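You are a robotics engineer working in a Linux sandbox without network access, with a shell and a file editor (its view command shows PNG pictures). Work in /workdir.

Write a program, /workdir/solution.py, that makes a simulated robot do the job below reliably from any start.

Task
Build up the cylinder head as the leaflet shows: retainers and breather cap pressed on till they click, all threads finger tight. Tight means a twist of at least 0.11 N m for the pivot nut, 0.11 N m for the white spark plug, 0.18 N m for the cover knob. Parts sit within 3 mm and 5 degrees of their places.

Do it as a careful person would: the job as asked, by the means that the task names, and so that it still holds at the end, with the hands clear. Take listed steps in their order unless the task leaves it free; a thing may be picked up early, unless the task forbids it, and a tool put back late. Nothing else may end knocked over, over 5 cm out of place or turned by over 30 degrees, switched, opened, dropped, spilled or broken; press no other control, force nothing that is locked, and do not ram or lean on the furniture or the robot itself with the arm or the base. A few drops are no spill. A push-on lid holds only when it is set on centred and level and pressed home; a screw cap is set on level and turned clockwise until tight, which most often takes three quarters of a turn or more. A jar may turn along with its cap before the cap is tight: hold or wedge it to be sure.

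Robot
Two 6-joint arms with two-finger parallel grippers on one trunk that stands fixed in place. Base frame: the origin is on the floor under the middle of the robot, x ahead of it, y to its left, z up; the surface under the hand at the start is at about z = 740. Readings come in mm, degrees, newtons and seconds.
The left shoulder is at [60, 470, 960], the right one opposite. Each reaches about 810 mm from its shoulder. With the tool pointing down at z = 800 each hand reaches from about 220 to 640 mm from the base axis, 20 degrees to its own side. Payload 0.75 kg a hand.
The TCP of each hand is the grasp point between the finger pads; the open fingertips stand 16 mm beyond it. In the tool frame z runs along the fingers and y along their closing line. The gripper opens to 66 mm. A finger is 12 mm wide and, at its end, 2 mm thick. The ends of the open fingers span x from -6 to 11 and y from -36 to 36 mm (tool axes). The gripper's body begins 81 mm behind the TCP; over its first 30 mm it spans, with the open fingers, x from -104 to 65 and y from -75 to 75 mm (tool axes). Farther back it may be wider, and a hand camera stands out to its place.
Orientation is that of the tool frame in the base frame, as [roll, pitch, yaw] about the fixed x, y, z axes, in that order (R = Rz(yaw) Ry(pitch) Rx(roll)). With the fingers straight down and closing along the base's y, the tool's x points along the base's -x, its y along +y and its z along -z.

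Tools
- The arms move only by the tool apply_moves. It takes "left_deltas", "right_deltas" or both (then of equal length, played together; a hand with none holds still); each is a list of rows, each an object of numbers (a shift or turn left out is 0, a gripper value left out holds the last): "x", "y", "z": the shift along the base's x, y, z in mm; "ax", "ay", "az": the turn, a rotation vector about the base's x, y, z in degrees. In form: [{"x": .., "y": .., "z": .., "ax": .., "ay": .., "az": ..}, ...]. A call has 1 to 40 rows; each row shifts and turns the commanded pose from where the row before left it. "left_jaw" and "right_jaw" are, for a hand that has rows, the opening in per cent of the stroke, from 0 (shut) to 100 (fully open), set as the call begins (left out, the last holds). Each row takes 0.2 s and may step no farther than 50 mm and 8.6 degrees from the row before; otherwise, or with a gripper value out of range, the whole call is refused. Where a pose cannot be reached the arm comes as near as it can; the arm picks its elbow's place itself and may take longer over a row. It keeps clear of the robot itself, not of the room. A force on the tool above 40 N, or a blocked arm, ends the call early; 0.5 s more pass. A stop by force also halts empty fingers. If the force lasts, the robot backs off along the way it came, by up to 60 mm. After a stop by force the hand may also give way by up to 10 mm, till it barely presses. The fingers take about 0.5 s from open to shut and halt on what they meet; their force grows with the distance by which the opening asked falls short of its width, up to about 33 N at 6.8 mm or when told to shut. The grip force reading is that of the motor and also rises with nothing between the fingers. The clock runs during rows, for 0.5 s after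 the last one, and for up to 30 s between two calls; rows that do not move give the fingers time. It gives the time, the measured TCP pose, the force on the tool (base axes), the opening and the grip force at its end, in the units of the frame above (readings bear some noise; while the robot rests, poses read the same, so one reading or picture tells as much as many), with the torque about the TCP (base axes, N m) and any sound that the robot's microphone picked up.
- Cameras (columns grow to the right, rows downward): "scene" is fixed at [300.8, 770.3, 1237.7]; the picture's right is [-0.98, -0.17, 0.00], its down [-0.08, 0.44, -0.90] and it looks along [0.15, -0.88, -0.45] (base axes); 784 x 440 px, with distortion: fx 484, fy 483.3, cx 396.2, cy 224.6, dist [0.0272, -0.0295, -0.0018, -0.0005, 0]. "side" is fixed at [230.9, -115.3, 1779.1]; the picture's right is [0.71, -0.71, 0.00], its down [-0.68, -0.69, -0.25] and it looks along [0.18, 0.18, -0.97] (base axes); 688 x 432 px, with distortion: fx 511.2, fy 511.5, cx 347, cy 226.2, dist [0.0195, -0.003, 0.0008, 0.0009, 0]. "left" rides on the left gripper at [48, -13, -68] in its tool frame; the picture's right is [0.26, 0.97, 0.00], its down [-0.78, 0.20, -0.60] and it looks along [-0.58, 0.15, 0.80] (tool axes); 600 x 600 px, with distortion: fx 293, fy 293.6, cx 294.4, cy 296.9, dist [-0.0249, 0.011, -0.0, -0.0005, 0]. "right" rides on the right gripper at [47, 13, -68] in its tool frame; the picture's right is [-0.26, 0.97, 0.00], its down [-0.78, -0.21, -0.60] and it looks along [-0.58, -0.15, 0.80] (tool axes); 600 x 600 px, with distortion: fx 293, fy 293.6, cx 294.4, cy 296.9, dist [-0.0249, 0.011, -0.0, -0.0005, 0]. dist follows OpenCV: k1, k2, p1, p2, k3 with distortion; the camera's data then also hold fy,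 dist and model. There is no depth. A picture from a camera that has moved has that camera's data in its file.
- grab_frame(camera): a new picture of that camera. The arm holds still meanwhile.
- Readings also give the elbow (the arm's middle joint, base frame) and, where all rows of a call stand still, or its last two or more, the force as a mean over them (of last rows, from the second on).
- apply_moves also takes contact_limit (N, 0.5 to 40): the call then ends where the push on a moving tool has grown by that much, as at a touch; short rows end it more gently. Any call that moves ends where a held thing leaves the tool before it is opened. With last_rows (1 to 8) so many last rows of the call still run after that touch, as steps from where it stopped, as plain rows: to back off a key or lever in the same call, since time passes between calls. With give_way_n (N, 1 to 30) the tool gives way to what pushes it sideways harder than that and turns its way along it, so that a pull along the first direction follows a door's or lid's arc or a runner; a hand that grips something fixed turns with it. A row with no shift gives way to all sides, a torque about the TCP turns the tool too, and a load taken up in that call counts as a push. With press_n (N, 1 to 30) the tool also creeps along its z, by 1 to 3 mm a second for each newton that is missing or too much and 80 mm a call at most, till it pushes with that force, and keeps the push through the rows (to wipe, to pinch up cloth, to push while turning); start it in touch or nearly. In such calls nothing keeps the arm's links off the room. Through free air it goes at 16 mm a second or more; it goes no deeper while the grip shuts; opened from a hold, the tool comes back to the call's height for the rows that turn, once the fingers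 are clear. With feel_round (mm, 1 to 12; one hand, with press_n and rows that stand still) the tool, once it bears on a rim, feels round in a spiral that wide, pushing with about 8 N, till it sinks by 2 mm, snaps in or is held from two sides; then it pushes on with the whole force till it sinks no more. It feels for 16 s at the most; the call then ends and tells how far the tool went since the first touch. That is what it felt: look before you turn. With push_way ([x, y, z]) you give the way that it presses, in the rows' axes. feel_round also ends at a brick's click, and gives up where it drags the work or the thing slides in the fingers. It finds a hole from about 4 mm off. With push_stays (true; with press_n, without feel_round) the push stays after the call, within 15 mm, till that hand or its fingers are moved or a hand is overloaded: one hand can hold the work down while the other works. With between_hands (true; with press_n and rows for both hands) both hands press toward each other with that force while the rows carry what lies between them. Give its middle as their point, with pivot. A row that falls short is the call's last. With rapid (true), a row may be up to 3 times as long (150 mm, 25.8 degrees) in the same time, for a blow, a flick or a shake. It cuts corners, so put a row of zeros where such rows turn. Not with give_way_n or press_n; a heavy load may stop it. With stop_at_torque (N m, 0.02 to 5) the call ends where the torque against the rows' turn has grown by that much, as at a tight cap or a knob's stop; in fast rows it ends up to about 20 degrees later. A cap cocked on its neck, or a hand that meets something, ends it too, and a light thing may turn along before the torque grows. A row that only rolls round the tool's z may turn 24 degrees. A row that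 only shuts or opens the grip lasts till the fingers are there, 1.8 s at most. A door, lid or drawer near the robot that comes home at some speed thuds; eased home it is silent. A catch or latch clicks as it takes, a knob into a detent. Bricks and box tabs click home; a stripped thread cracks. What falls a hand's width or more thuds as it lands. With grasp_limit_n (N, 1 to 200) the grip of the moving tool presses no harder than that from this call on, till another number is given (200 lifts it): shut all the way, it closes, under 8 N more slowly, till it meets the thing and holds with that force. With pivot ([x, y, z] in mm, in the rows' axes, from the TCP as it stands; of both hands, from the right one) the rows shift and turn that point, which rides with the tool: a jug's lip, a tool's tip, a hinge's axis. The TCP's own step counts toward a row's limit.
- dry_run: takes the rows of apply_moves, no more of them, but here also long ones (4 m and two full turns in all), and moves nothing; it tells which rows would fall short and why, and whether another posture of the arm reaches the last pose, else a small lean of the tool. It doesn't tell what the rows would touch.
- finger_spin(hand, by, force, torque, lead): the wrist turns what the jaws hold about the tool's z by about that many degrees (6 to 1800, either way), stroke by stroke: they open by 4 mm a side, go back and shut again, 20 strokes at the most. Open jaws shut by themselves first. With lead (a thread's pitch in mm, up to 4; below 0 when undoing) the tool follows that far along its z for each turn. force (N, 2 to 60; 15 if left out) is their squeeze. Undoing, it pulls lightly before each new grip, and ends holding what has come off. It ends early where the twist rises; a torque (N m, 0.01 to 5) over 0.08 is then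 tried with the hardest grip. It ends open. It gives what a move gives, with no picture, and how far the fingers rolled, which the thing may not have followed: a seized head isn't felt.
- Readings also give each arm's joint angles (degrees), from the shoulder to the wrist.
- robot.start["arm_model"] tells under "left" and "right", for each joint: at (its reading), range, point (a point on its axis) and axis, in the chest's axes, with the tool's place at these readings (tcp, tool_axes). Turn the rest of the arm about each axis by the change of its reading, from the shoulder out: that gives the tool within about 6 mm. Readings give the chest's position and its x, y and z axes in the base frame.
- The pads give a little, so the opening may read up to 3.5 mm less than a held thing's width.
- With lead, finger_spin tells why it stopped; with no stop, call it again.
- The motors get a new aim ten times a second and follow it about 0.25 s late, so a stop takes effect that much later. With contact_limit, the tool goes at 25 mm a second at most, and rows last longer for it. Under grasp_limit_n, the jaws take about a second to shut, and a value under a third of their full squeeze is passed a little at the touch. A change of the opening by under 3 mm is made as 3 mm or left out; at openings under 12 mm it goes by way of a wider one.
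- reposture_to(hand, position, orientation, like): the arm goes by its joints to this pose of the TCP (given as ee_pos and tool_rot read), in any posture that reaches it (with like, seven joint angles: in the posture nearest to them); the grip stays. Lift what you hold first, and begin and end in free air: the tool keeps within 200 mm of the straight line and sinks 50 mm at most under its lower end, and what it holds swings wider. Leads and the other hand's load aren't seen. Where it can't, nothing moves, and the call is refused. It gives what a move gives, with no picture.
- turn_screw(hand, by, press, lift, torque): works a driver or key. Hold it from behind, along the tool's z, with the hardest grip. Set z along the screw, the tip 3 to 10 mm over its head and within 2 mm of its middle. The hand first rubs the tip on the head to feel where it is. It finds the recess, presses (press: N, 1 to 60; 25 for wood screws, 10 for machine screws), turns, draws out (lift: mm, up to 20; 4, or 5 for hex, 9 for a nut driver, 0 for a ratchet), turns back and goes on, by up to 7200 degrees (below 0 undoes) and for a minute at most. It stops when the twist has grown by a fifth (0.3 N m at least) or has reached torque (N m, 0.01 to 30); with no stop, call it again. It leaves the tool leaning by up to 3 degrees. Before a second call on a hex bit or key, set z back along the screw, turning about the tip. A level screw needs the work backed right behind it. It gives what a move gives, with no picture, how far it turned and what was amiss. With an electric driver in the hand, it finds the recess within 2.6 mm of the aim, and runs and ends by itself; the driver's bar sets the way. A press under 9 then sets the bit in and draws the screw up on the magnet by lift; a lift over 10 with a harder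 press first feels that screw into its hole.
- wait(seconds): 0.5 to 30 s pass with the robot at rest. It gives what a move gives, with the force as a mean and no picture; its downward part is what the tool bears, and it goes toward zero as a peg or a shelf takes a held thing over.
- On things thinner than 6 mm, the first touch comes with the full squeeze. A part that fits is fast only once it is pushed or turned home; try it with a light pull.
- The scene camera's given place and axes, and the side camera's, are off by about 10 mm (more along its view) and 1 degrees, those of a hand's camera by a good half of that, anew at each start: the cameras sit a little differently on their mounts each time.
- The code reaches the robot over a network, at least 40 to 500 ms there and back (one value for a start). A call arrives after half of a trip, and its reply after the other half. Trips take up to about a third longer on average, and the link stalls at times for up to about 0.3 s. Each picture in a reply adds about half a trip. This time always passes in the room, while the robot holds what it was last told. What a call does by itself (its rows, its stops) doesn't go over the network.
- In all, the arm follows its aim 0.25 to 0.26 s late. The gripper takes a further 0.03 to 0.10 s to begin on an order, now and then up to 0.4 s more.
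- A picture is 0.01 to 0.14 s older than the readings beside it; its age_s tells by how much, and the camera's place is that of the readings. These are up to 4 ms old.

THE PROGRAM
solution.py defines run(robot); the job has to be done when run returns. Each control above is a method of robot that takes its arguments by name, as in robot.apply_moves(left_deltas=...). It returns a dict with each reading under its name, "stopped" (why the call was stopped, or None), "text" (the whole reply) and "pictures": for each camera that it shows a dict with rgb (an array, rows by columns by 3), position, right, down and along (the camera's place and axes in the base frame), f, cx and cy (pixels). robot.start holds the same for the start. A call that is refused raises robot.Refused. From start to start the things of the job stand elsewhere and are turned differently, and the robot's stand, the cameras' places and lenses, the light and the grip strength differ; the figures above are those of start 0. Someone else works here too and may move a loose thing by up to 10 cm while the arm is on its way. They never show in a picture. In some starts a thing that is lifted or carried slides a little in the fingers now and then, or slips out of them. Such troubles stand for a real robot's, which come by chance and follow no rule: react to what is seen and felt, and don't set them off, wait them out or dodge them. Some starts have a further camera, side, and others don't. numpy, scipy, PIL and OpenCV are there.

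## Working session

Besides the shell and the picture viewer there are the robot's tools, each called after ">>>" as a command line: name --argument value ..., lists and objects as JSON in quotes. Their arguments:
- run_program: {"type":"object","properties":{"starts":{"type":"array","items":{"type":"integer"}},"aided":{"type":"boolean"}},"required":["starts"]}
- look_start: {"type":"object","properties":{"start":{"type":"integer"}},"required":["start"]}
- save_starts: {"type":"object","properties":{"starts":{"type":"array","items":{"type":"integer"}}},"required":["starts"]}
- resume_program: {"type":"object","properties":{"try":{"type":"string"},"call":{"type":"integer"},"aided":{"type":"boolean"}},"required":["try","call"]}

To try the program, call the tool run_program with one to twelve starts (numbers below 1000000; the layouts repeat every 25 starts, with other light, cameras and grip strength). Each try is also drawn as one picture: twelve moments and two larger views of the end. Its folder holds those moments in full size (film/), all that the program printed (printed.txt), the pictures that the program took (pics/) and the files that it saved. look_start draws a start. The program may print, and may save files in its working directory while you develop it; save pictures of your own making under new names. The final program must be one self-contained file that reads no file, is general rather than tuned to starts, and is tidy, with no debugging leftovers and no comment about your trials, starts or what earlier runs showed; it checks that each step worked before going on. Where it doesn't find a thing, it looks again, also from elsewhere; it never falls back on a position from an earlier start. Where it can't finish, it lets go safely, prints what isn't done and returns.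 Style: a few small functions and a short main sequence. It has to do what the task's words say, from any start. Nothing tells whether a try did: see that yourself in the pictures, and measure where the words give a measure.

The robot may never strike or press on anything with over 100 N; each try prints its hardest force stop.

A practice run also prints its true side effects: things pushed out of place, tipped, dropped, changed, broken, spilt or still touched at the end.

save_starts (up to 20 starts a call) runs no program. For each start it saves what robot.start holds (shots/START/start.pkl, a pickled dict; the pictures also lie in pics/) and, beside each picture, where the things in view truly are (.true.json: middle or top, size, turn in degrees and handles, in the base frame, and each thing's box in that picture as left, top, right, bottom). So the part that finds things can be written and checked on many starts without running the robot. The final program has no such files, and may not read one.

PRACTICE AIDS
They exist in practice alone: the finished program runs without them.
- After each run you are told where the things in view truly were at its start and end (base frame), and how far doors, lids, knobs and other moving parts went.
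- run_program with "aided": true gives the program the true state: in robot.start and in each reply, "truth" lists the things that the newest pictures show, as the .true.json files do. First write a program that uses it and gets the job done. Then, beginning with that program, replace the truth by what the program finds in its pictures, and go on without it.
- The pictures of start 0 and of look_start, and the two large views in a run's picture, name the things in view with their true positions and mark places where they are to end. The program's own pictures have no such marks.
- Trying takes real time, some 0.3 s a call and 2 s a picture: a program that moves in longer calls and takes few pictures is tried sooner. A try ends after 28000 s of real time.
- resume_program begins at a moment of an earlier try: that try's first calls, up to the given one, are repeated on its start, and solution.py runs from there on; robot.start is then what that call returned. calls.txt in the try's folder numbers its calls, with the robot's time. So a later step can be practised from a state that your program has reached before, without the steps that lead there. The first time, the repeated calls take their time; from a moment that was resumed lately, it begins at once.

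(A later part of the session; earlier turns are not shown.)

```bash
cd /workdir && cat /tmp/stub.out | tail -40; ls src dev tools v | head -100; wc -l src/*.py
```

```text
dev:
__pycache__
base.py
config.py
edge.py
exp1.py
harness.py
phys.py
rec.py

src:
__pycache__
arm.py
find.py
geom.py
job.py
kin.py
parts.py
plan.py
sight.py
world.py

tools:
armfit.py
armfit2.py
bd.py
board.py
build.py
calls.py
cq.py
dq.py
ed.py
f1.py
f2.py
f3.py
f4.py
f5.py
f6.py
f7.py
f8.py
fall.sh
fing.py
fing0.py
fing2.py
fingfit.py
g1.py
g2.py
g3.py
h1.py
headfit.py
headfit2.py
heard.py
hyst.py
hyst2.py
hyst3.py
hyst4.py
i1.py
ikfit.py
ikfit2.py
jumps.py
lay.py
ld.py
leaf.py
lv.py
maps.py
matfit.py
mem.sh
mont.py
near.py
over.py
p1.py
p2.py
p3.py
p4.py
pall.sh
plot.py
prof.py
pull.py
reach.py
rect.py
replay.py
rk.py
rk2.py
ry.py
servo.py
sfm.py
side.py
slack.py
sp.py
sp2.py
st.py
st2.sh
steps.py
stub.py
surv.py
t1.py
tint.py
track.py
trackall.py
tri.py
   300 src/arm.py
   444 src/find.py
   188 src/geom.py
   650 src/job.py
   115 src/kin.py
   150 src/parts.py
   327 src/plan.py
   152 src/sight.py
    96 src/world.py
  2422 total
```

```bash
cd /workdir && cat src/job.py
```

```text
from plan import *

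# ---------------------------------------------------------------- the job

SURVEY = [(x, side * y, 0) for side in (1, -1) for x, y in ((-100, 90), (-100, 290), (110, 290), (125, 110))] + [(135, 0, 0)]
PECKS = np.vstack([np.zeros((3, 3)), ring(1.1, 0, sides=4)])
FINGER_EDGE = np.array([8.4, 0, 15])
GRIP_PLAY = np.array([1, 0.3, 1, 0.8, 2.5, 1.5])      # mm and degrees; y is along the closing line, z is up
GRIP_SLIP = np.array([2, 0.6, 5, 4, 12, 7])
ROCKER_PLAY = (0.4, 0.4, 0.4, 0.7, 0.7, 3)
EMPTY = 2.5     # mm between the fingers
TIGHT = 0.2     # N m
PATIENCE = 14   # setbacks with one part


class Team:
    """Both arms, of which one works while the other watches or is parked, and what they know of the scene."""

    def __init__(self, robot):
        self.arms = [Arm(robot, side) for side in ("left", "right")]
        self.robot, self.active, self.scene = robot, self.arms[0], None
        self.chance, self.tally = np.random.default_rng(0), Counter()

    def set_out(self):
        pictures = self.robot.start["pictures"]
        for attempt in range(3):
            work = find_board([Picture(data) for data in pictures.values()])
            if work is not None:
                self.scene = Scene()
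                self.scene.place_deck(*[apply(inv(work), arm.shoulder) for arm in self.arms])
                for arm, mate in (self.arms, self.arms[::-1]):
                    arm.set_out(work, self.scene, mate)
                for arm in self.arms:
                    arm.look(fit_fingers=True)
                return
            for arm in self.arms:
                arm.call("apply_moves", **{arm.side + "_deltas": [{"y": 30 * np.sign(arm.shoulder[1]), "z": 20}] * 2})
            pictures = {name: self.robot.grab_frame(camera=name)["pictures"][name] for name in pictures}
        raise Setback("the board is not to be seen")

    def use(self, arm):
        if not arm.mate.parked:
            arm.mate.park()
        arm.wake()
        self.active = arm
        return arm

    def stand_clear(self):
        for arm in (self.active, self.active.mate):
            with suppress(Setback):
                if not arm.parked:
                    arm.park()

    def clicked(self):
        """Whether a click was heard since a part was last taken up."""
        return sum(arm.clicks for arm in self.arms) > 0

    def vary(self, amount):
        """Give the arms other preferences, so that a new attempt goes another way."""
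        for arm in self.arms:
            arm.whim = amount * self.chance.normal(size=6) / 60

    def view(self, points, distance=270, sides=[None]):
        """Pictures of each point from each side."""
        found = [vantage(self.arms, self.scene, np.array(point, float), distance, side) for point in points for side in sides]
        pictures = []
        for arm, tool in sorted(found, key=lambda station: station[0] is not self.active):
            with suppress(Setback):
                if arm:
                    self.use(arm).travel(arm.joints(tool), jaw=STROKE)
                    pictures.append(arm.look(fit_fingers=True))
        return [picture for picture in pictures if picture.share >= 0.5]

    def circle(self, point, distance):
        """Three slanting views of a point."""
        return self.view([point], distance, ring(0.8, 1, sides=3) @ turn(self.chance.uniform(0, 120) * Z))


def survey(team):
    pictures = team.view(SURVEY)
    team.scene.place_deck(*[arm.cal.base()[:3, 3] for arm in team.arms])
    team.scene.place_leaflet(pictures)
    team.scene.locate([part for part in team.scene.parts if not part.perched and not part.sure], pictures)
    note("survey", team)  # dev


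def search(team, part):
    """Look at its seat or holder if it was lost there, round where it was last seen, and then everywhere."""
    middle = part.last_seen
    for perch in [part.seat(), part.holder] * (middle is not None):
        if perch is not None and norm((middle - perch[:3, 3])[:2]) < 25 and (pictures := team.circle(apply(perch, part.kind.middle), 170)):
            inspect(team.scene, part, perch, pictures)
    if middle is not None and part.pose is None:
        part.last_seen = middle
        team.scene.relocate(part, team.circle(np.r_[middle[:2], floor_height(middle)], 190), 150)
        part.sure = part.pose is not None and norm((part.middle() - middle)[:2]) < 60
        note("search", team, part)  # dev
    if part.pose is None:
        part.last_seen = None
        survey(team)
    if part.pose is None:
        raise Setback("the " + part.kind.name + " is not to be seen")


def close_in(team, part):
    """Bring a hand over the part, see it from close by, and settle how to take it."""
    scene = team.scene
    for _ in range(4):
        plan = choose(team.arms, scene, part)
        note("plan", part, plan)  # dev
        arm, tool = plan.arm, plan.start @ plan.grasp.tool
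        hover = arm.over(tool, HOVER, away(tool))
        wide = cramp(scene.relief(), arm.cal.tool(hover)[None], STROKE)[0] < 2.5
        team.use(arm).travel(hover, jaw=STROKE if wide else plan.grasp.gap)
        if not scene.confirm(part, arm.look(part)):
            raise Setback("the " + part.kind.name + " does not lie as was thought")
        note("confirm", part)  # dev
        start = part.kind.nearest(part.pose, plan.start)
        now = start @ plan.grasp.tool
        way = inv(tool) @ now
        if norm(way[:3, 3]) < 12 and norm(turn_vector(way)) < 15 and cheapest(arm, scene.relief(), now[None], plan.grasp.gap)[0] < plan.cost + 8:
            return plan._replace(start=start)
    raise Setback("it is unclear how the " + part.kind.name + " lies")


def gauge(arm, afresh=False):
    """Look at how the held part sits in the fingers; gives the share of its edges that were found."""
    if arm.gap < EMPTY:
        raise Setback("the " + arm.held.kind.name + " has left the fingers")
    pictures, up, across = arm.looks(arm.held), away(arm.tool), arm.tool[:3, 1]
    axes, afresh = pose(apply(arm.tool, PAD), np.c_[np.cross(across, up), across, up]), afresh or len(pictures) > 1
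    usual = min(arm.share, 0.7) if arm.held.kind.coiled else arm.share
    frame, share, slid = track(arm.held.kind, arm.tool @ arm.grasp, pictures, GRIP_PLAY * (1 if afresh else 0.4), GRIP_SLIP, usual, axes)
    arm.hold = inv(arm.tool) @ frame
    if afresh or slid:
        arm.grasp, arm.share = arm.hold, share
    note("gauge", arm, share, slid, len(pictures))  # dev
    return share


def descend(arm, part, grasp):
    """Steer the open fingers down round the part, and up again where they land on it; gives the pose that they aim at."""
    tool, height = part.pose @ grasp.tool, 18
    arm.move(arm.line(lifted(tool, height, away(tool))), jaw=grasp.gap)
    for patience in np.linspace(0.8, 2.2, 8):
        part.pose, share = refit(part.kind, part.pose, [arm.look(part)], (1.5, 1.5, 0.1, 1, 1, 3))
        tool = part.pose @ grasp.tool
        miss = apply(lifted(tool, height, away(tool)) - arm.tool, PAD)
        note("near", part, share, miss)  # dev
        if share < 0.3:
            raise Setback("the " + part.kind.name + " is not under the hand")
        if not height and max(norm(miss[:2]) / 1.6, miss[2] / 1.3, -miss[2] / 1.9) < patience:
            return tool
        astray = norm(miss[:2]) > max(patience, 1) * (grasp.gap - grasp.width) / 4
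        height = astray * (height or 10 * (miss[2] < -3))
        arm.move([arm.steer(lifted(tool, height, away(tool)))])
    raise Setback("the fingers do not get round the " + part.kind.name)


def take(part, plan):
    arm, grasp, part.pose = plan.arm, plan.grasp, plan.start
    tool = descend(arm, part, grasp)
    arm.grip(0)
    if not max(grasp.width - 4.5, EMPTY) < arm.gap < span(part.kind, grasp.hold[None], 2)[0] - 1:
        part.sure = False
        raise Setback("the fingers did not close on the " + part.kind.name)
    arm.grasp = arm.hold = pose((inv(arm.tool) @ tool)[:3, 3] * (1, 0, 1)) @ inv(grasp.hold)
    arm.held, arm.share, arm.ends, arm.tries = part, 0.75, plan.ends, 1
    arm.clicks = arm.mate.clicks = 0
    clearance, part.perched, part.sure = max(40, part.kind.clear * part.perched), False, False
    arm.rise(clearance)
    if gauge(arm, afresh=True) < 0.35:
        raise Setback("the " + part.kind.name + " does not show in the fingers")
    arm.tries = 0


def best_end(arm, ends):
    """Where to let the part go, as it now sits in the fingers."""
    _, k = giving(arm, arm.scene.relief(arm.held), ends, inv(arm.hold), arm.gap)
    if k is None:
        raise Setback("the " + arm.held.kind.name + " can't be put there as it is held")
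    return ends.poses[k]


def align(arm, target, within):
    """Steer the held part to a pose, or to a little over it, under the cameras' eyes; but not down against what stops it."""
    for n, patience in enumerate(np.linspace(1, 1.5, 6)):
        above = (arm.load - target)[2, 3]
        aim = lifted(target, above * (-2 < above < (4.5 if n < 2 else 99)))
        shift, spin = (aim - arm.load)[:3, 3], turn_vector(aim @ inv(arm.load))
        if max(norm(shift) / within, norm(spin / (1.6, 1.6, 1 if arm.held.kind is GASKET else 2))) < patience:
            return
        arm.reach(aim @ inv(arm.hold), arm.hold[:3, 3], 3)
        gauge(arm)


def lower(arm, rest, height, force=0, inside=False):
    """Go down till the held part is that high over its rest, steering its tip, or the fingers once that is inside; gives the height reached."""
    kind = arm.held.kind
    shift = np.r_[(rest - arm.load)[:2, 3], kind.lowest(rest) + height - kind.lowest(arm.load)]
    tool, spot = (lifted(rest, height) @ inv(arm.hold), PAD) if inside else (pose(shift) @ arm.tool, arm.hold[:3, 3])
    arm.reach(tool, spot, 2, pace=0.3, push=arm.lean_on(-force * Z, spot), learn=0)
    gauge(arm)
    note("lower", height, force, kind.lowest(arm.load) - kind.lowest(rest))  # dev
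    return kind.lowest(arm.load) - kind.lowest(rest)


def let_go(arm, opening):
    arm.relax()
    arm.held.pose = arm.load
    arm.grip(max(arm.gap + opening, 13))
    arm.held = None
    arm.rise(45)


def set_aside(arm, ends):
    part, end = arm.held, best_end(arm, ends)
    arm.travel(arm.over(end @ inv(arm.hold), 45))
    gauge(arm)
    align(arm, lifted(end, 8), 4)
    lower(arm, end, -1)
    let_go(arm, 14)
    part.pose, part.detours = settled(part.kind, part.pose), part.detours + 1
    note("aside", part)  # dev


def bites(arm):
    """Give the held nut a short turn under a light push; tells whether it then stands a pull."""
    arm.relax()
    push, path = arm.lean_on(-4 * Z, PAD), arm.through([about(arm.load[:3, 3], -degrees * Z) @ arm.tool for degrees in (15, 30, 45)])
    arm.move(path + push, learn=0)
    arm.relax()
    before = arm.tool
    arm.move([arm.q], pace=0.5, push=arm.lean_on(7 * Z, PAD), learn=0)
    note("bites", arm, apply(arm.tool - before, PAD))  # dev
    return apply(arm.tool - before, PAD)[2] < 2.5


def enters(arm, rest, enough):
    """Lower the held part in stages, pushing a little where it sticks; tells whether it has entered and come that near to its rest."""
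    kind, force, before = arm.held.kind, 0, np.inf
    mouth = max(kind.ledge - kind.loose - 1.5, 1.2)
    height = lower(arm, rest, max(mouth - 3, -1.5))
    if kind is NUT:
        return norm((arm.load - rest)[:2, 3]) < 2 and bites(arm)
    while height > 1.2 and arm.clicks < 1 and angle(arm.load[:3, 2], rest[:3, 2]) < 15:
        stuck = height > min(before - 1.5, mouth)
        force += 2.5 * stuck
        if force > 8 or (norm((arm.load - rest)[:2, 3]) > 1.2 if height > mouth else stuck and height < 0.7 * kind.drop):
            break
        before, height = height, lower(arm, rest, height - 1 if height > mouth else max(height - 18, 0), force, height <= mouth)
    return arm.clicks > 0 or (height < min(mouth, enough) and norm((arm.load - rest)[:2, 3]) < 3 + 3 * kind.slender)


def watch(arm, rest):
    """Have the idle arm watch the other's load go in, where it can; coils show too poorly from the side."""
    arm.mate.held.pose = arm.mate.load
    tool = None if arm.mate.held.kind.coiled else outlook(arm, rest)
    note("watch", arm, tool, rest)  # dev
    if tool is not None:
        arm.wake()
        arm.travel(arm.joints(tool), jaw=STROKE)


def insert(arm):
    """Bring the held part into its place; where it catches, lift it and try again, at last a little to one side."""
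    kind, ends = arm.held.kind, arm.ends
    rest, entry = best_end(arm, ends), kind.ledge - kind.loose + 3.5
    arm.travel(arm.over(rest @ inv(arm.hold), ends.lift))
    watch(arm.mate, rest)
    arm.share = 1
    gauge(arm)
    if kind.clear > kind.ledge + 5:
        align(arm, lifted(rest, kind.clear - kind.loose), 1.8)
    for n, peck in enumerate(PECKS):
        align(arm, pose(peck) @ lifted(rest, entry), 0.7)
        if enters(arm, pose(peck) @ rest, 15 if kind.drop > 4 or n > 1 else 3.5):
            if kind is GASKET:      # hook its far side on the lip, so that the near one clears it
                arm.reach(lifted(rest @ pose(6 * X), -3.2) @ inv(arm.hold), pace=0.3, learn=0)
                note("hook", arm, arm.load[:3, 3])  # dev
            return
        note("caught", arm, arm.load[:3, 3])  # dev
        room = entry + 2 - (arm.load - rest)[2, 3]
        if room < -3 and n:     # it is the hand that is held up
            break
        arm.rise(max(room, 1))
        gauge(arm, afresh=True)
    arm.held.balked += (arm.hold[:3, 2],)
    raise Setback("the " + kind.name + " does not go in")


def inspect(scene, part, expected, pictures):
    """See whether a part that was let go sits where it should."""
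    kind = part.kind
    for picture in pictures:
        scene.screen(picture, part)
    frame, share, _ = track(kind, expected, pictures, (0.5, 0.5, 2, 1.5, 1.5, 2), (4, 4, 8, 8, 8, 10), 1)
    way = frame - kind.nearest(part.seat(), frame)
    off = norm(apply(way, min(kind.ledge, 2 * kind.middle[2]) * Z)[:2])
    square = off < 4 if kind.turns > 2 else off < 2.6 and norm(way[:2, 0]) < 0.07
    part.pose, part.perched, part.placed = frame, True, square and np.abs(apply(way, kind.hull)[:, 2]).max() < kind.drop
    note("inspect", part, share)  # dev
    if not any(scene.shows(part, picture, frame, share) for picture in pictures):
        part.lose()
    if part.placed and kind.turns > 2:
        part.pose = pose(part.seat()[:3, 3] + way[2, 3] * Z * bool(kind.click), turn(bearing(frame[:, 0]) * Z))
    part.done = part.placed and not kind.thread and not kind.click
    if part.placed and kind is COVER:
        scene.take_in(part)


def leave(team, arm):
    """Let the held part go in its place, and check on it; from several sides if it seems to sit wrong."""
    part, expected = arm.held, pose(arm.held.seat()[:3, 3], turn(bearing(arm.load[:, 0]) * Z))
    let_go(arm, 6)
    if part.kind.click and team.clicked():
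        return part.click_in()
    inspect(team.scene, part, expected, arm.looks(part))
    if part.pose is not None and not part.placed and (pictures := team.circle(part.middle(), 170)):
        inspect(team.scene, part, expected, pictures)
    if not part.placed:
        raise Setback("the " + part.kind.name + " does not sit right")


def regain(team, arm):
    """After a setback, see what has become of the held part; tells whether it is still to be carried."""
    part = arm.held
    arm.grip(0)
    part.pose = arm.load
    way = (part.pose - part.seat())[:3, 3]
    if arm.gap < EMPTY:
        arm.held = None
        part.lose()
    elif norm(way) < 3:
        leave(team, arm)
    else:
        if norm(way[:2]) < 15:
            arm.rise(max(part.kind.clear + 5 - way[2], 1))
        arm.share = 1
        gauge(arm, afresh=True)
    return arm.held is not None


def deliver(team, part):
    """Bring the held part to where it is meant to go; if that fails time and again, set it down on the board."""
    arm = team.active
    arm.tries += 1
    if arm.tries > 1 and not regain(team, arm):
        return
    team.use(arm)
    if arm.tries > 2 + (part.kind is ROD):
        set_aside(arm, plain_ends(arm, team.scene) if arm.tries > 4 else aside_ends([arm], team.scene, part))
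    elif arm.ends.final:
        insert(arm)
        leave(team, arm)
    else:
        set_aside(arm, arm.ends)


def guide(arm, tool, point, within, vertical=2):
    """Steer a point of the empty hand to its place under the camera's eye; gives the last picture."""
    for patience in np.linspace(1, 1.5, 5):
        picture = arm.look()
        miss = apply(tool - arm.tool, point)
        if max(norm(miss[:2]) / within, abs(miss[2]) / vertical) < patience:
            break
        arm.move([arm.steer(tool, point, 1.5)])
    return picture


def straddle(team, arm, tool, gap, within=1.6):
    """Bring the open fingers down to a pose."""
    team.use(arm).travel(arm.over(tool, 40), jaw=gap)
    guide(arm, lifted(tool, 16), PAD, 2)
    guide(arm, tool, PAD, within)


def shove(team, gasket):
    """A gasket that has caught on the lip overhangs on its low side; push that in with the shut fingers."""
    way = turn(90 * round(bearing(gasket.pose[:, 2]) / 90) * Z) @ X
    spots = [gasket.goal[:3, 3] + 60 * way + aside * np.cross(Z, way) + 1.5 * Z for aside in (0, 26, -26)]
    tools = np.vstack([leaning(spun(pose(spot), 12), lean) for spot in spots for lean in range(-36, 37, 12)])
    arm, tool = approach(team.arms, team.scene.relief(), tools, 0, np.repeat((0, 4, 4), len(tools) // 3))
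    if arm is None:
        raise Setback("no hand can push the gasket")
    straddle(team, arm, tool, 0)
    tips = apply(tool, finger_points(0)[:16])
    stride = (tips @ way).min() - (apply(gasket.goal, GASKET.hull) @ way).max()
    arm.reach(pose(-(stride + 3) * way) @ tool, pace=0.15, learn=0)
    note("shove", arm, way, stride)  # dev
    arm.reach(tool, learn=0)
    arm.rise(45)
    gasket.lose()


def press(team, part):
    """Push on the middle of the part with the fingers' edge, harder and harder till it clicks."""
    height, gap = part.kind.click
    tools = np.vstack([leaning(spun(lifted(part.pose, height)), lean, FINGER_EDGE) for lean in range(9, 50, 8)])
    arm, tool = approach(team.arms, team.scene.relief(part), tools, gap)
    if arm is None:
        raise Setback("no hand can press the " + part.kind.name)
    team.use(arm).travel(arm.over(tool, 40), jaw=gap)
    guide(arm, lifted(tool, 4), FINGER_EDGE, 0.8)
    arm.move([arm.steer(tool, FINGER_EDGE)], push=arm.lean_on(-2 * Z, FINGER_EDGE), learn=0)
    touch, start = arm.q, arm.tool
    for force in (12, 17, 22, 27, 31):
        if team.clicked():
            break
        drift = (apply(arm.tool - start, FINGER_EDGE) * (1, 1, 0)).clip(-2, 2)
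        arm.move([touch], pace=0.3, push=arm.lean_on(-force * Z - drift, FINGER_EDGE), learn=0)
        note("press", arm, force)  # dev
    arm.relax()
    arm.rise(40)
    if not team.clicked():
        team.tally["press", part] += 1
        if part.kind.sided and team.tally["press", part] % 3 == 0:      # then it sits upside down
            part.pose, part.placed = part.pose @ about(part.kind.middle, 180 * X), False
        raise Setback("the " + part.kind.name + " does not click")


def twist(arm, tools, gap, pace, torque=TIGHT):
    """One stroke with the fingers shut and back with them open; tells in which of its steps the torque stopped it, if in any."""
    path, stop = arm.through(tools), None
    try:
        arm.move(path[1:], pace, pause=3, rest=0, jaw=0, learn=0, stop_at_torque=torque)
    except Setback as setback:
        if "torque" not in str(setback):
            raise
        stop = np.abs(path - arm.q).sum(1).argmin()
    note("twist", arm, stop)  # dev
    if arm.gap < 8:
        raise Setback("the fingers have slid off")
    back = path[stop::-1]
    if angle(tools[0][:3, 2], -Z) > 3 and len(back) > 1:    # a leaning hand dips on its way
        back = [*arm.through(lifted(tools[stop::-1], 12)), path[0]]
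    arm.move(back, 2.5, pause=3, jaw=gap, learn=0.2)
    return stop


def skew(scene, rocker, picture):
    """By how many degrees a rocker arm is turned from its place."""
    scene.screen(picture, rocker)
    fits = [refit(ROCKER, rocker.goal @ pose(rotation=turn(yaw * Z)), [picture], ROCKER_PLAY) for yaw in (-5, 0, 5)]
    frame, share = max(fits, key=lambda found: found[1])
    rocker.pose = frame if share > 0.6 else rocker.pose
    note("rocker", rocker, bearing(frame[:, 0]), share)  # dev
    return abs(bearing(rocker.pose[:, 0]))


def straighten(team, rocker):
    """Square a rocker arm up by shutting the fingers on one of its ends."""
    tools = np.array([leaning(rocker.goal @ grip.frame, lean) for grip in ROCKER.grips[4:] for lean in range(-45, 46, 9)])
    arm, tool = approach(team.arms, team.scene.relief(rocker), tools, 23)
    if arm:
        straddle(team, arm, tool, 23, 0.5)
        arm.grip(0)
        arm.grip(23)
        arm.rise(40)
        skew(team.scene, rocker, arm.look())


def slacken(team, arm, nut, tools, gap):
    """Undo a nut by half a turn or more."""
    straddle(team, arm, nut.pose @ tools[-1], gap)
    nut.snug = False
    for _ in range(0, 12, len(tools) - 1):
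        twist(arm, nut.pose @ tools[::-1], gap, 1, 4 * TIGHT)
        nut.pose = lifted(nut.pose, NUT.thread[0] * (len(tools) - 1) / 24)
        guide(arm, nut.pose @ tools[-1], PAD, 4, 3)
    arm.rise(40)


def run_down(arm, part, tools, gap, rocker):
    """Turn the part stroke by stroke, slowly near the end; tells whether the torque has stopped two strokes running.

    It ends early where the rocker arm that a nut is about to clamp has turned along.
    """
    step = part.kind.thread[0] * (len(tools) - 1) / 24
    for _ in range(int(((part.pose - part.goal)[2, 3] + 3) / step) + 3):
        left, snug = (part.pose - part.goal)[2, 3], part.snug
        stop = twist(arm, lifted(part.pose, -min(step, left)) @ tools, gap, 1 if snug or left < 1 else 2.5)
        part.snug = stop is not None
        part.pose = lifted(part.pose, -min(step * (stop / len(tools) if part.snug else 1), left))
        if snug and part.snug and stop < 6:
            with suppress(Setback):
                arm.move(arm.through(part.pose @ tools[1:4]), pause=3, jaw=0, learn=0)    # a stop springs back a little
            note("snug", arm, part)  # dev
            return True
        arm.cal.loosen(0.3)
        picture = guide(arm, part.pose @ tools[0], PAD, 4, 3.5)
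        if rocker and not part.snug and 0.2 < left - step < 1.8 and skew(arm.scene, rocker, picture) > 2.6:
            break
    return False


def tighten(team, part):
    """Turn the part down its thread till it is tight, and see that it has come down; a nut's rocker arm has to lie straight."""
    kind, scene = part.kind, team.scene
    (arm, tools), gap = stroke(team.arms, scene, part), 1.16 * kind.thread[2] + 7
    rocker = scene.parts[scene.parts.index(part) - 2]
    rocker = rocker if kind is NUT and team.tally["straighten", rocker] < 7 else None
    note("stroke", arm, part, tools)  # dev
    straddle(team, arm, part.pose @ tools[0], gap)
    tight = run_down(arm, part, tools, gap, rocker)
    arm.grip(gap)
    arm.rise(40)
    picture = arm.look(part)
    frame, share = refit(kind, part.pose, [picture], (0.3, 0.3, 2.5, 0.5, 0.5, 20))
    height = (frame - part.goal)[2, 3]
    note("tight", arm, part, frame, share)  # dev
    if height >= 2.5:
        part.pose, part.placed, part.snug = frame, height < 0.8 * kind.loose, False
    elif rocker and skew(scene, rocker, picture) > (3.6 if tight else 2):
        team.tally["straighten", rocker] += 1
        if part.snug:
            slacken(team, arm, part, tools, gap)
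        return straighten(team, rocker)
    part.done = tight and height < 2.5
    if not part.done:
        raise Setback("the " + kind.name + " is not tight yet")


def draw_board(team, arm, shift):
    """Take hold of the head and slide the board over the table."""
    _, tool, width, tight = handle(arm, team.scene, shift)
    straddle(team, arm, tool, width + 14)
    arm.grip(0)
    start, base, push = arm.tool, arm.cal.base(), np.zeros(6)
    count = int(norm(shift) / 25) + 1
    with suppress(Setback):
        for q in arm.through([pose(shift * min(k / count, 1)) @ start for k in range(1, count + 5)]):
            arm.move([q], pace=0.25, push=push, learn=0)
            push = (push + 0.6 * (q - arm.q)).clip(-2.5, 2.5)
            note("draw", arm, apply(arm.tool - start, PAD))  # dev
            if arm.gap < 3 or (apply(arm.tool - start, PAD) - shift) @ unit(shift) > -4:
                break
    arm.relax()
    arm.cal.follow(pose(apply(arm.tool - start, PAD) * (1, 1, 0) * (arm.gap > 3)))
    arm.cal.loosen(6)
    arm.grip(width + 14)
    arm.rise(45)
    arm.look()
    motion = base @ inv(arm.cal.base())
    note("drawn", motion[:3, 3], bearing(motion[:, 0]))  # dev
    team.scene.follow(motion)
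    arm.mate.cal.follow(motion)
    if tight:
        tight.done = False
    if motion[:3, 3] @ unit(shift) < 5:
        raise Setback("the board does not come along")
    survey(team)


def make_room(team, parts):
    """Move the board where one of these parts is out of easy reach, and back once no such part is left; tells whether it did."""
    scene = team.scene
    lying = [part for part in scene.parts if part.pose is not None and not part.perched]
    costs = {part: hardship(team.arms, scene, part) for part in parts if part in lying}
    cause = next((part for part, cost in costs.items() if cost > AWKWARD), None)
    for part, cost in costs.items():
        part.awkward |= cause is not None and cost > AWKWARD / 2
    waiting = sorted((part for part in lying if part.awkward), key=lambda part: part is not cause)
    if team.tally["draw", cause] >= 3 or (cause is None and (waiting or norm(scene.home[:2, 3]) < ASTRAY)):
        return False
    arm, shift = best_draw(team.arms, scene, waiting)
    note("room", [round(cost) for cost in costs.values()], arm and arm.side, shift)  # dev
    if arm:
        team.tally["draw", cause] += 1
        draw_board(team, arm, shift)
    return arm is not None


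def recover(arm):
    """Stop pressing, and let go of anything that the hand isn't carrying."""
    arm.bias = np.zeros(6)
    with suppress(Setback):
        arm.relax()
        if not arm.held and arm.reply[arm.side + "_gripper_force"] > 5:
            arm.grip(arm.gap + 8)
        arm.anchor()
    arm.cal.loosen(3)


def fetch(team, part):
    """Take a part up, unless it only needs a push."""
    caught = part.kind is GASKET and part.perched and norm((part.pose - part.goal)[:3, 3]) < 12
    team.tally["shove"] += caught
    try:
        if caught and team.tally["shove"] % 4:
            shove(team, part)
        else:
            take(part, close_in(team, part))
    except Setback:
        if part.perched:    # the fingers may have moved it
            part.lose()
        raise


def advance(team, part):
    """Take the next step with a part, from whatever state it is in."""
    if team.active.held:
        deliver(team, part)
    elif part.pose is None:
        search(team, part)
    elif make_room(team, [part]):
        return
    elif not part.placed:
        fetch(team, part)
    elif part.kind.thread:
        tighten(team, part)
    elif team.clicked():
        part.click_in()
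    else:
        press(team, part)


def build(team):
    """Work through the parts in their order. One that is in its place but won't go home is left so; one that isn't ends the work."""
    steps, setbacks = Counter(), Counter()
    while True:
        part = next((part for part in team.scene.parts if not part.done and not (part.placed and setbacks[part] > PATIENCE)), None)
        spent = setbacks[part] - PATIENCE - 5 * bool(team.active.held)
        if part is None or spent > 0 or steps[part] > 4 * PATIENCE:
            return
        note("step", team, part)  # dev
        steps[part] += 1
        try:
            advance(team, part)
        except (Setback, ValueError, RuntimeError) as setback:
            print(f"{part.kind.name}: {setback}")
            note("setback", team, part, setback)  # dev
            setbacks[part] += 1
            recover(team.active)
        team.vary(setbacks[part] > 1 and not part.done)


def run(robot):
    team = Team(robot)
    try:
        team.set_out()
        survey(team)
        with suppress(Setback):
            make_room(team, team.scene.parts)
        build(team)
        team.stand_clear()
    except Setback as setback:
        print(setback)
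    left = [part.kind.name for part in (team.scene.parts if team.scene else parts_list()) if not part.done]
    print("Not done: " + ", ".join(left) if left else "The head is built up.")
```

```bash
cd /workdir && cat /tmp/stub.out; pgrep -af stub; cat tools/st2.sh; cat dev/harness.py dev/config.py
```

```text
16840 timeout 550 python3 tools/stub.py 25 0.05
16841 timeout 550 python3 tools/stub.py 40 0.1
export OMP_NUM_THREADS=1 OPENBLAS_NUM_THREADS=1; cd /workdir
(timeout 550 python3 tools/stub.py $1 $2 > v/a.txt 2>&1 & timeout 550 python3 tools/stub.py $3 $4 > v/b.txt 2>&1; wait)
tail -n 8 v/a.txt; tail -n 8 v/b.txt
for s in $1 $3; do echo "-- $s"; grep -A8 "hook error\|Traceback" /tmp/stub/x_start$s/log.txt | tail -n 20; grep "SETBACK" /tmp/stub/x_start$s/log.txt | sed 's/ F \[.*//; s/^[0-9]* !! SETBACK//' | sort | uniq -c; done
"""Dev wrapper: runs job.py with logging, state saving and resuming. Config in dev/config.py."""
import sys,pickle,time,os,traceback,io; sys.path[:0]=['/workdir/src','/workdir/dev']
import job
from job import *
from rec import Rec
np.set_printoptions(suppress=True,linewidth=250,precision=1)
NAMES={'valve spring':SPRING,'spring retainer':RETAINER,'push rod':ROD,'rocker arm':ROCKER,'pivot nut':NUT,'white spark plug':PLUG,'cork gasket':GASKET,'rocker cover':COVER,'cover knob':KNOB,'breather cap':CAP}
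KINDS={k.name:k for k in NAMES.values()}
class W: first=0;log=None;robot=None;H=None;team=None;t0=time.time();pics={}
def ncalls(): return W.first+sum(e['name']!='note' for e in W.robot.log)
def simtime():
    for e in W.robot.log[::-1]:
        if e['name']!='note' and 'time_s' in e['reply']: return e['reply']['time_s']
    return 0
def say(*a):
    if W.log is None: W.log=open('log.txt','w')
    print(ncalls(),*a,file=W.log,flush=True)
def things(t): return t['things'] if isinstance(t,dict) else (t or [])
def truth():
    for e in W.robot.log[::-1]:
        if e['name']=='grab_frame': return things(e['reply'].get('truth'))
    return things(W.robot.start.get('truth'))
def head():
    for t in truth():
        if 'head' in t['name'] and 'cyl' in t['name']: W.H=np.r_[t['centre'][:2],750];W.yaw=t['yaw']+90
def work(c): return turn(-getattr(W,'yaw',0)*Z)@(np.array(c)-W.H)
def told(kind,frame):
    if W.H is None or frame is None: return ''
    at=apply(frame,kind.middle);c=[t for t in truth() if NAMES.get(t['name']) is kind]
    if not c: return '|unseen'
    t=min(c,key=lambda t:norm(work(t['centre'])-at));return f"|true {work(t['centre'])} err {at-work(t['centre'])} yaw {(t['yaw']+270)%360-180:.0f} tilt {t['tilt']}"
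def show(p): return 'None' if p is None else f"{p[:3,3]} tilt {angle(p[:3,2],Z):.1f} yaw {bearing(p[:,0]):.0f}"
def state(arm):
    r,s=arm.reply,arm.side
    return f"F {r[s+'_force']} T {r[s+'_wrist_torque']} gap {arm.gap} {(r['stopped'] or '')[:90]} {(r.get('heard') or '')[:40]}"
def lean_of(g): return round(np.degrees(np.arctan2(-g.tool[2,0],-g.tool[2,2])))
def short(part): return part.kind.name.split()[-1]
class P(pickle.Pickler):
    def persistent_id(s,o):
        if isinstance(o,Kind): return ('kind',o.name)
        if o is W.robot: return ('robot',)
        if isinstance(o,Shape): return ('fix',)
        if isinstance(o,np.ndarray) and o.size>100000: return ('none',)
class U(pickle.Unpickler):
    def persistent_load(s,p): return KINDS[p[1]] if p[0]=='kind' else W.robot if p[0]=='robot' else fixtures() if p[0]=='fix' else None
def save(team):
    with open(f'state_{ncalls()}.pkl','wb') as f: P(f).dump((ncalls(),W.H,team))
class Late(BaseException): pass
def hook(tag,*a):
    if tag=='step' and time.time()-W.t0>W.limit: save(a[0]);raise Late
    try: head();hook_(tag,*a)
    except Exception: say('hook error',tag,traceback.format_exc())
def hook_(tag,*a):
    if tag=='lead': pass
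    elif tag=='watch': say('  watch',a[0].side,None if a[1] is None else (a[1]@a[0].mount-a[2])[:3,3])
    elif tag in('rocker','straight'): say('  '+tag,f'yaw {a[1]:.1f} {a[2]:.2f}',told(ROCKER,a[0].pose))
    elif tag=='look':
        arm,p,part=a
        W.robot.note(pose=p.pose,seat=arm.cal.seat(),tool=arm.tool,gap=arm.gap,share=p.share,hold=arm.hold if arm.held else None,held=arm.held and arm.held.kind.name,side=arm.side,
                     parts=[(q.kind.name,q.pose) for q in arm.scene.parts if q.pose is not None and q is not arm.held],call=ncalls(),q=arm.q)
        if p.share<.66: say('  weak look',arm.side,p.share)
    elif tag=='step':
        team,part=a;save(team);W.robot.save();say(f'== {short(part)}#{team.scene.parts.index(part)} placed={part.placed} t={simtime():.0f} real={time.time()-W.t0:.0f} cpu={time.process_time():.0f}')
    elif tag in('survey','search'):
        say(tag)
        for q in a[0].scene.parts if tag=='survey' else a[1:]:
            if not q.perched: say('   ',short(q),show(q.pose),f"{getattr(q,'score',0):.2f}")
    elif tag=='plan':
        part,plan=a;say(' plan',short(part),plan.arm.side,f'cost {plan.cost:.0f} lean {lean_of(plan.grasp)} w {plan.grasp.width} gap {plan.grasp.gap} final {plan.ends.final} tilt {angle((plan.start@plan.grasp.tool)[:3,2],-Z):.0f}')
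    elif tag in('confirm','aside'): part=a[0];say(' '+tag,show(part.pose),f"{getattr(part,'score',0):.2f}",told(part.kind,part.pose))
    elif tag=='near': part,share,miss=a;say('  near',f'{share:.2f} miss {miss}',told(part.kind,part.pose))
    elif tag=='gauge':
        arm,share,slid,npic=a;d=inv(arm.grasp)@arm.hold
        W.robot.note(hold=arm.hold,call=ncalls())
        say('  gauge',f'{share:.2f}/{npic}','SLID' if slid else '',show(arm.load),f'dhold {d[:3,3]} {turn_vector(d)} gap {arm.gap}',told(arm.held.kind,arm.load))
    elif tag=='inspect': part,share=a;say(' inspect',f'{share:.2f}',part.placed,show(part.pose),told(part.kind,part.pose))
    elif tag=='setback': say('!! SETBACK',short(a[1]),str(a[2])[:110],state(a[0].active),'' if isinstance(a[2],Setback) else traceback.format_exc())
    elif tag=='stroke': arm,part,tools=a;say(' stroke',arm.side,15*(len(tools)-1),f'lean {angle(tools[0][:3,2],-Z):.0f}',arm.joints(part.pose@tools[0]),arm.joints(part.pose@tools[-1]))
    elif tag=='tight': say(' tight',show(a[2]),f'{a[3]:.2f}',told(a[1].kind,a[2]))
    else: say('  '+tag,*[f'{apply(x.tool,PAD)} roll {x.q[5]:.1f} '+state(x) if isinstance(x,Arm) else told(x.kind,x.pose) if isinstance(x,Part) else round(x,2) if isinstance(x,float) else x for x in a])
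HOOK[0]=hook;job.print=lambda *a:None
def run(robot):
    C=dict(globals());exec(open('/workdir/dev/config.py').read(),C)
    W.robot=robot=Rec(robot);W.limit=60*C.get('LIMIT',70)
    try:
        if C.get('RESUME'):
            W.first,W.H,team=U(open('/workdir/runs/%s/state_%d.pkl'%C['RESUME'],'rb')).load();robot.note(first=W.first)
            r=robot.wait(seconds=.5)
            for a in team.arms: a.read(r)
        else:
            head();team=Team(robot);team.set_out();survey(team)
        W.team=team
        if 'script' in C: return C['script'](team)
        parts=team.scene.parts
        for n,p in enumerate(parts):
            if C.get('ONLY') and n not in C['ONLY']: p.done=True
        if not C.get('RESUME'):
            with suppress(Setback): make_room(team,[p for p in parts if not p.done])
        build(team)
        save(team);team.stand_clear()
        left=[short(p) for p in parts if not p.done];say(f'END t={simtime():.0f} real={time.time()-W.t0:.0f} not done:',left);print('not done',left)
    except Late: say('LATE');print('late')
    except Exception: say(traceback.format_exc());print(traceback.format_exc()[-600:])
    finally: robot.save()
LIMIT=105
```

```bash
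cd /workdir && cat src/parts.py
```

```text
from kin import *

# ---------------------------------------------------------------- the parts
# A part's frame has its origin in the middle of its underside.

UPRIGHT, FLIPPED, LYING, ON_EDGE = (turn(degrees * X) for degrees in (0, 180, 90, -90))
Grip = namedtuple("Grip", "frame width fee")


@dataclass(eq=False)
class Kind:
    name: str
    pieces: list            # corners and colour of each convex piece
    rims: list
    rests: list             # the ways it may come to lie
    grips: list
    clear: float            # heights over its place: clear of all on the head,
    ledge: float            # caught, being off centre,
    loose: float = 0        # and resting loosely
    drop: float = 3.3       # how far from that rest it may seem, and yet be in
    lean: float = 54        # of the hand, at the most, when it goes in
    topple: float = 0       # tilt from which it falls back to rest
    turns: int = 24         # how often in a full turn it looks the same
    twins: tuple = ()       # axes of the half turns after which it looks nearly the same
    reversible: bool = False    # it looks the same either way up,
    sided: bool = False     # and yet goes on only one way
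    coiled: bool = False    # only its outline tells its pose
    weight: float = 0       # height of its centre of mass over its middle
    click: tuple = None     # height of its top and the fingers' gap, for pressing it on
    thread: tuple = None    # pitch, and height and width of where the fingers turn it

    def __post_init__(self):
        solids, self.tints = [corners for corners, _ in self.pieces], np.array([tint for _, tint in self.pieces])
        low, high = np.vstack(solids).min(0), np.vstack(solids).max(0)
        self.middle, self.size, self.breadth = (low + high) / 2, norm(high - low), min(high - low)
        self.shape = Shape(solids, self.rims, step=1 + (self.size > 120))
        self.shape.rows[:, 12] *= not self.coiled
        self.sketch = Shape(solids, self.rims, step=min(self.size, 2.5 * self.breadth + 15) / 12)
        corners = self.shape.corners[ConvexHull(self.shape.corners).vertices]
        self.hull = np.vstack([self.sketch.skin[:, :3], corners[::1 + (self.turns > 6)]])
        self.long, self.slender = X if self.turns < 3 else Z, self.turns > 2 and self.size > 60

    def alike(self, frame, in_use=False):
        """The poses that can't be told from this one, or only those of them that serve as well."""
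        ends = [frame, frame @ about(self.middle, 180 * X)][:1 + (self.reversible and not (in_use and self.sided))]
        return np.array([end @ pose(rotation=turn(360 * k / self.turns * Z)) for end in ends for k in range(self.turns)])

    def nearest(self, frame, other):
        """Of the poses that can't be told from this one, that which is turned most like the other."""
        frame = min(self.alike(frame), key=lambda like: norm((like - other)[:3, :3]))
        return frame @ pose(rotation=turn(turn_vector(inv(frame) @ other) * Z * (self.turns > 6)))

    def lowest(self, frame):
        return apply(frame, self.hull)[:, 2].min()


def hexagon(across, bottom, top):
    return post(across / 3 ** 0.5, bottom, top, sides=6)


def lathe(*profile):
    return np.vstack([ring(radius, z) for radius, z in profile])


def bore(radius, top):
    return [ring(radius, top), ring(radius, 0)[::-1]]


def grips(middle, width, headings=(0,), roll=0, fee=0):
    """The fingers close along the y of a grip's frame."""
    return [Grip(pose(middle, turn(roll * X) @ turn(heading * Z)), width, fee) for heading in headings]


SPRING = Kind("valve spring", [(lathe((8.5, 0), (9.5, 1), (9.5, 20), (8.5, 21)), BLUE)], bore(7.5, 21), [UPRIGHT, LYING],
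              grips((0, 0, 15), 19) + grips((0, 0, 10.5), 21, roll=90, fee=12), clear=35, ledge=32, drop=7, topple=24, reversible=True, coiled=True)
RETAINER = Kind("spring retainer", [(post(10.2, 0, 6.7), BLACK)], bore(4.1, 6.7), [UPRIGHT, LYING],
                grips((0, 0, 6.3), 20), clear=13, ledge=9.7, loose=1, drop=8, topple=44, reversible=True, sided=True, click=(7.5, 12.5))
ROD = Kind("push rod", [(lathe((1, 0), (2.6, 0.8), (3.5, 2.5), (3.5, 91.5), (2.6, 93.2), (1, 94)), STEEL)], [], [LYING],
           grips((0, 0, 85), 6.5), clear=61, ledge=57.5, drop=5, lean=72, reversible=True)
ROCKER = Kind("rocker arm", [(prism(np.vstack([ring(5.4, 0, (-21.8, 0)), ring(7.7, 0, (23.5, 0))]), 10), STEEL),
                             (prism(np.vstack([ring(8.5, 0), ring(5, 0, (-12, 0), 4), ring(5, 0, (12, 0), 4)]), 10), STEEL),
                             (lathe((5.5, 10), (4.1, 12.2), (1.5, 13.3)) + 24 * X, STEEL)],
              [ring(4.5, 10), ring(5.2, 0)[::-1], ring(5.6, 10, (24, 0)), ring(5.1, 0, (24, 0))[::-1]], [UPRIGHT, LYING, ON_EDGE],
              grips((2, 0, 6.5), 16.4, (0, 180)) + grips((4, 0, 5), 10, (0, 180), roll=90)
              + grips((-19, 0, 6), 11.4, (0, 180), fee=8) + grips((21, 0, 6), 15.2, (0, 180), fee=8), clear=23, ledge=19.8, topple=46, turns=1, twins=(X, Y, Z))
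NUT = Kind("pivot nut", [(hexagon(13.6, 1.2, 12.6), YELLOW), (post(8.3, 0, 1.2), YELLOW)], bore(4.3, 12.6), [UPRIGHT, FLIPPED, LYING],
           grips((0, 0, 8.5), 13.5) + grips((0, 0, 7), 15.7, (30,), fee=8), clear=13, ledge=9.8, loose=8, topple=22, turns=6,
           twins=(X,), thread=(1.25, 9.6, 13.5))
PLUG = Kind("spark plug", [(post(6.7, 1, 17.5), STEEL), (post(9.2, 17.5, 25.4), STEEL), (hexagon(20.9, 25.4, 35.3), STEEL),
                           (lathe((5.9, 35.3), (5.7, 65), (4.3, 68.5)), WHITE), (post(3.1, 68.5, 76.2), STEEL)], [], [turn(95 * X)],
            grips((0, 0, 44), 11.5, (0, 15, 30, 45)) + grips((0, 0, 60), 11, (0, 15, 30, 45), fee=6) + grips((0, 0, 10), 13.2, (0, 15, 30, 45), fee=6),
            clear=20, ledge=16.6, loose=3.6, lean=100, turns=6, weight=-10, thread=(1.25, 31, 21))
GASKET = Kind("gasket", [(piece, CORK) for piece in band(plate((98, 94), 18, 0), plate((80, 76), 9, 0), 4)], [], [UPRIGHT],
              [grip for x, y, heading in ((44.5, 0, 90), (44.5, 25, 90), (44.5, -25, 90), (40.5, 38.5, -45), (40.5, -38.5, 45), (27, 42.5, 0), (27, -42.5, 0))
               for grip in grips((x, y, 3.5), 9, (heading, heading + 180), fee=abs(y) / 5)], clear=58, ledge=5, turns=2)
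COVER = Kind("rocker cover", [(prism(plate((87, 82.2), 11.7, 3), 53.5), RED), (prism(plate((98, 94), 17.6, 0), 3), RED),
                              (prism(plate((65, 35.5), 8.5, 53.5, (6.5, 0)), 65), RED)],
             [ring(3.2, 65), ring(4.6, 65, (28, 0))], [UPRIGHT], grips((0, 0, 60.5), 35, (0, 180)), clear=54, ledge=2.5, turns=1, twins=(Z,))
KNOB = Kind("cover knob", [(post(13.3, 65, 76), BLACK), (post(6, 59.5, 65), STEEL), (post(2.6, 0, 59.5), STEEL)], [], [turn(82 * X)],
            grips((0, 0, 69.5), 26) + grips((0, 0, 48), 5.2, fee=6), clear=60, ledge=57, loose=6, lean=100, weight=12, thread=(1.0, 70, 26))
CAP = Kind("breather cap", [(lathe((8.8, 9.3), (8.8, 21.3), (6.6, 24)), YELLOW), (lathe((3.3, 0), (4.2, 1.5), (4.2, 9.3)), STEEL)], [],
           [LYING], grips((0, 0, 16), 17.5) + grips((0, 0, 12), 24, roll=90, fee=12), clear=12, ledge=9.3, loose=0.8, drop=7.8, lean=100, weight=4, click=(24, 0))


@dataclass(eq=False)
class Part:
    kind: Kind
    goal: np.ndarray
    pose: np.ndarray = None     # None while it isn't known
    last_seen: np.ndarray = None
    holder: np.ndarray = None   # its pose in the holder, if it comes in one
    perched: bool = False       # in a holder or on the head, not lying on the ground
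    sure: bool = False          # more than one view has told how it lies
    placed: bool = False
    snug: bool = False          # the torque stopped its last turn
    done: bool = False
    fixture: bool = False
    awkward: bool = False       # it lay out of easy reach
    detours: int = 0            # how often it was set aside
    balked: tuple = ()          # its axis in the tool's frame, each time that it wouldn't go in

    def solids(self):
        return [] if self.pose is None or self.fixture else moved(self.kind.shape.solids, self.pose)

    def bodies(self):
        return [] if self.pose is None or self.fixture else [apply(self.pose, corners) for corners in self.kind.shape.bodies]

    def middle(self):
        return apply(self.pose, self.kind.middle)

    def seat(self):
        return lifted(self.goal, self.kind.loose)

    def click_in(self):
        self.pose, self.perched, self.placed, self.done = self.goal, True, True, True

    def lose(self):
        self.last_seen = self.last_seen if self.pose is None else self.middle()
        self.pose, self.perched, self.sure, self.placed, self.snug = None, False, False, False, False


def parts_list():
    """In the leaflet's order."""
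    pairs = [(SPRING, -4, 96), (RETAINER, -4, 118.5), (ROD, 42, 38), (ROCKER, 18, 128.5), (NUT, 18, 138.6)]
    singles = [(PLUG, -54.2, 81.4), (GASKET, 18, 98), (COVER, 18, 102), (KNOB, 18, 110), (CAP, 46, 157.7)]
    parts = [Part(kind, pose((x, y, z))) for kind, x, z in pairs for y in SIDES]
    for part, y in zip((part for part in parts if part.kind is ROD), (150, 200)):
        part.pose = part.holder = pose((80.3, y, 0))
        part.perched = True
    return parts + [Part(kind, pose((x, 0, z))) for kind, x, z in singles]
```

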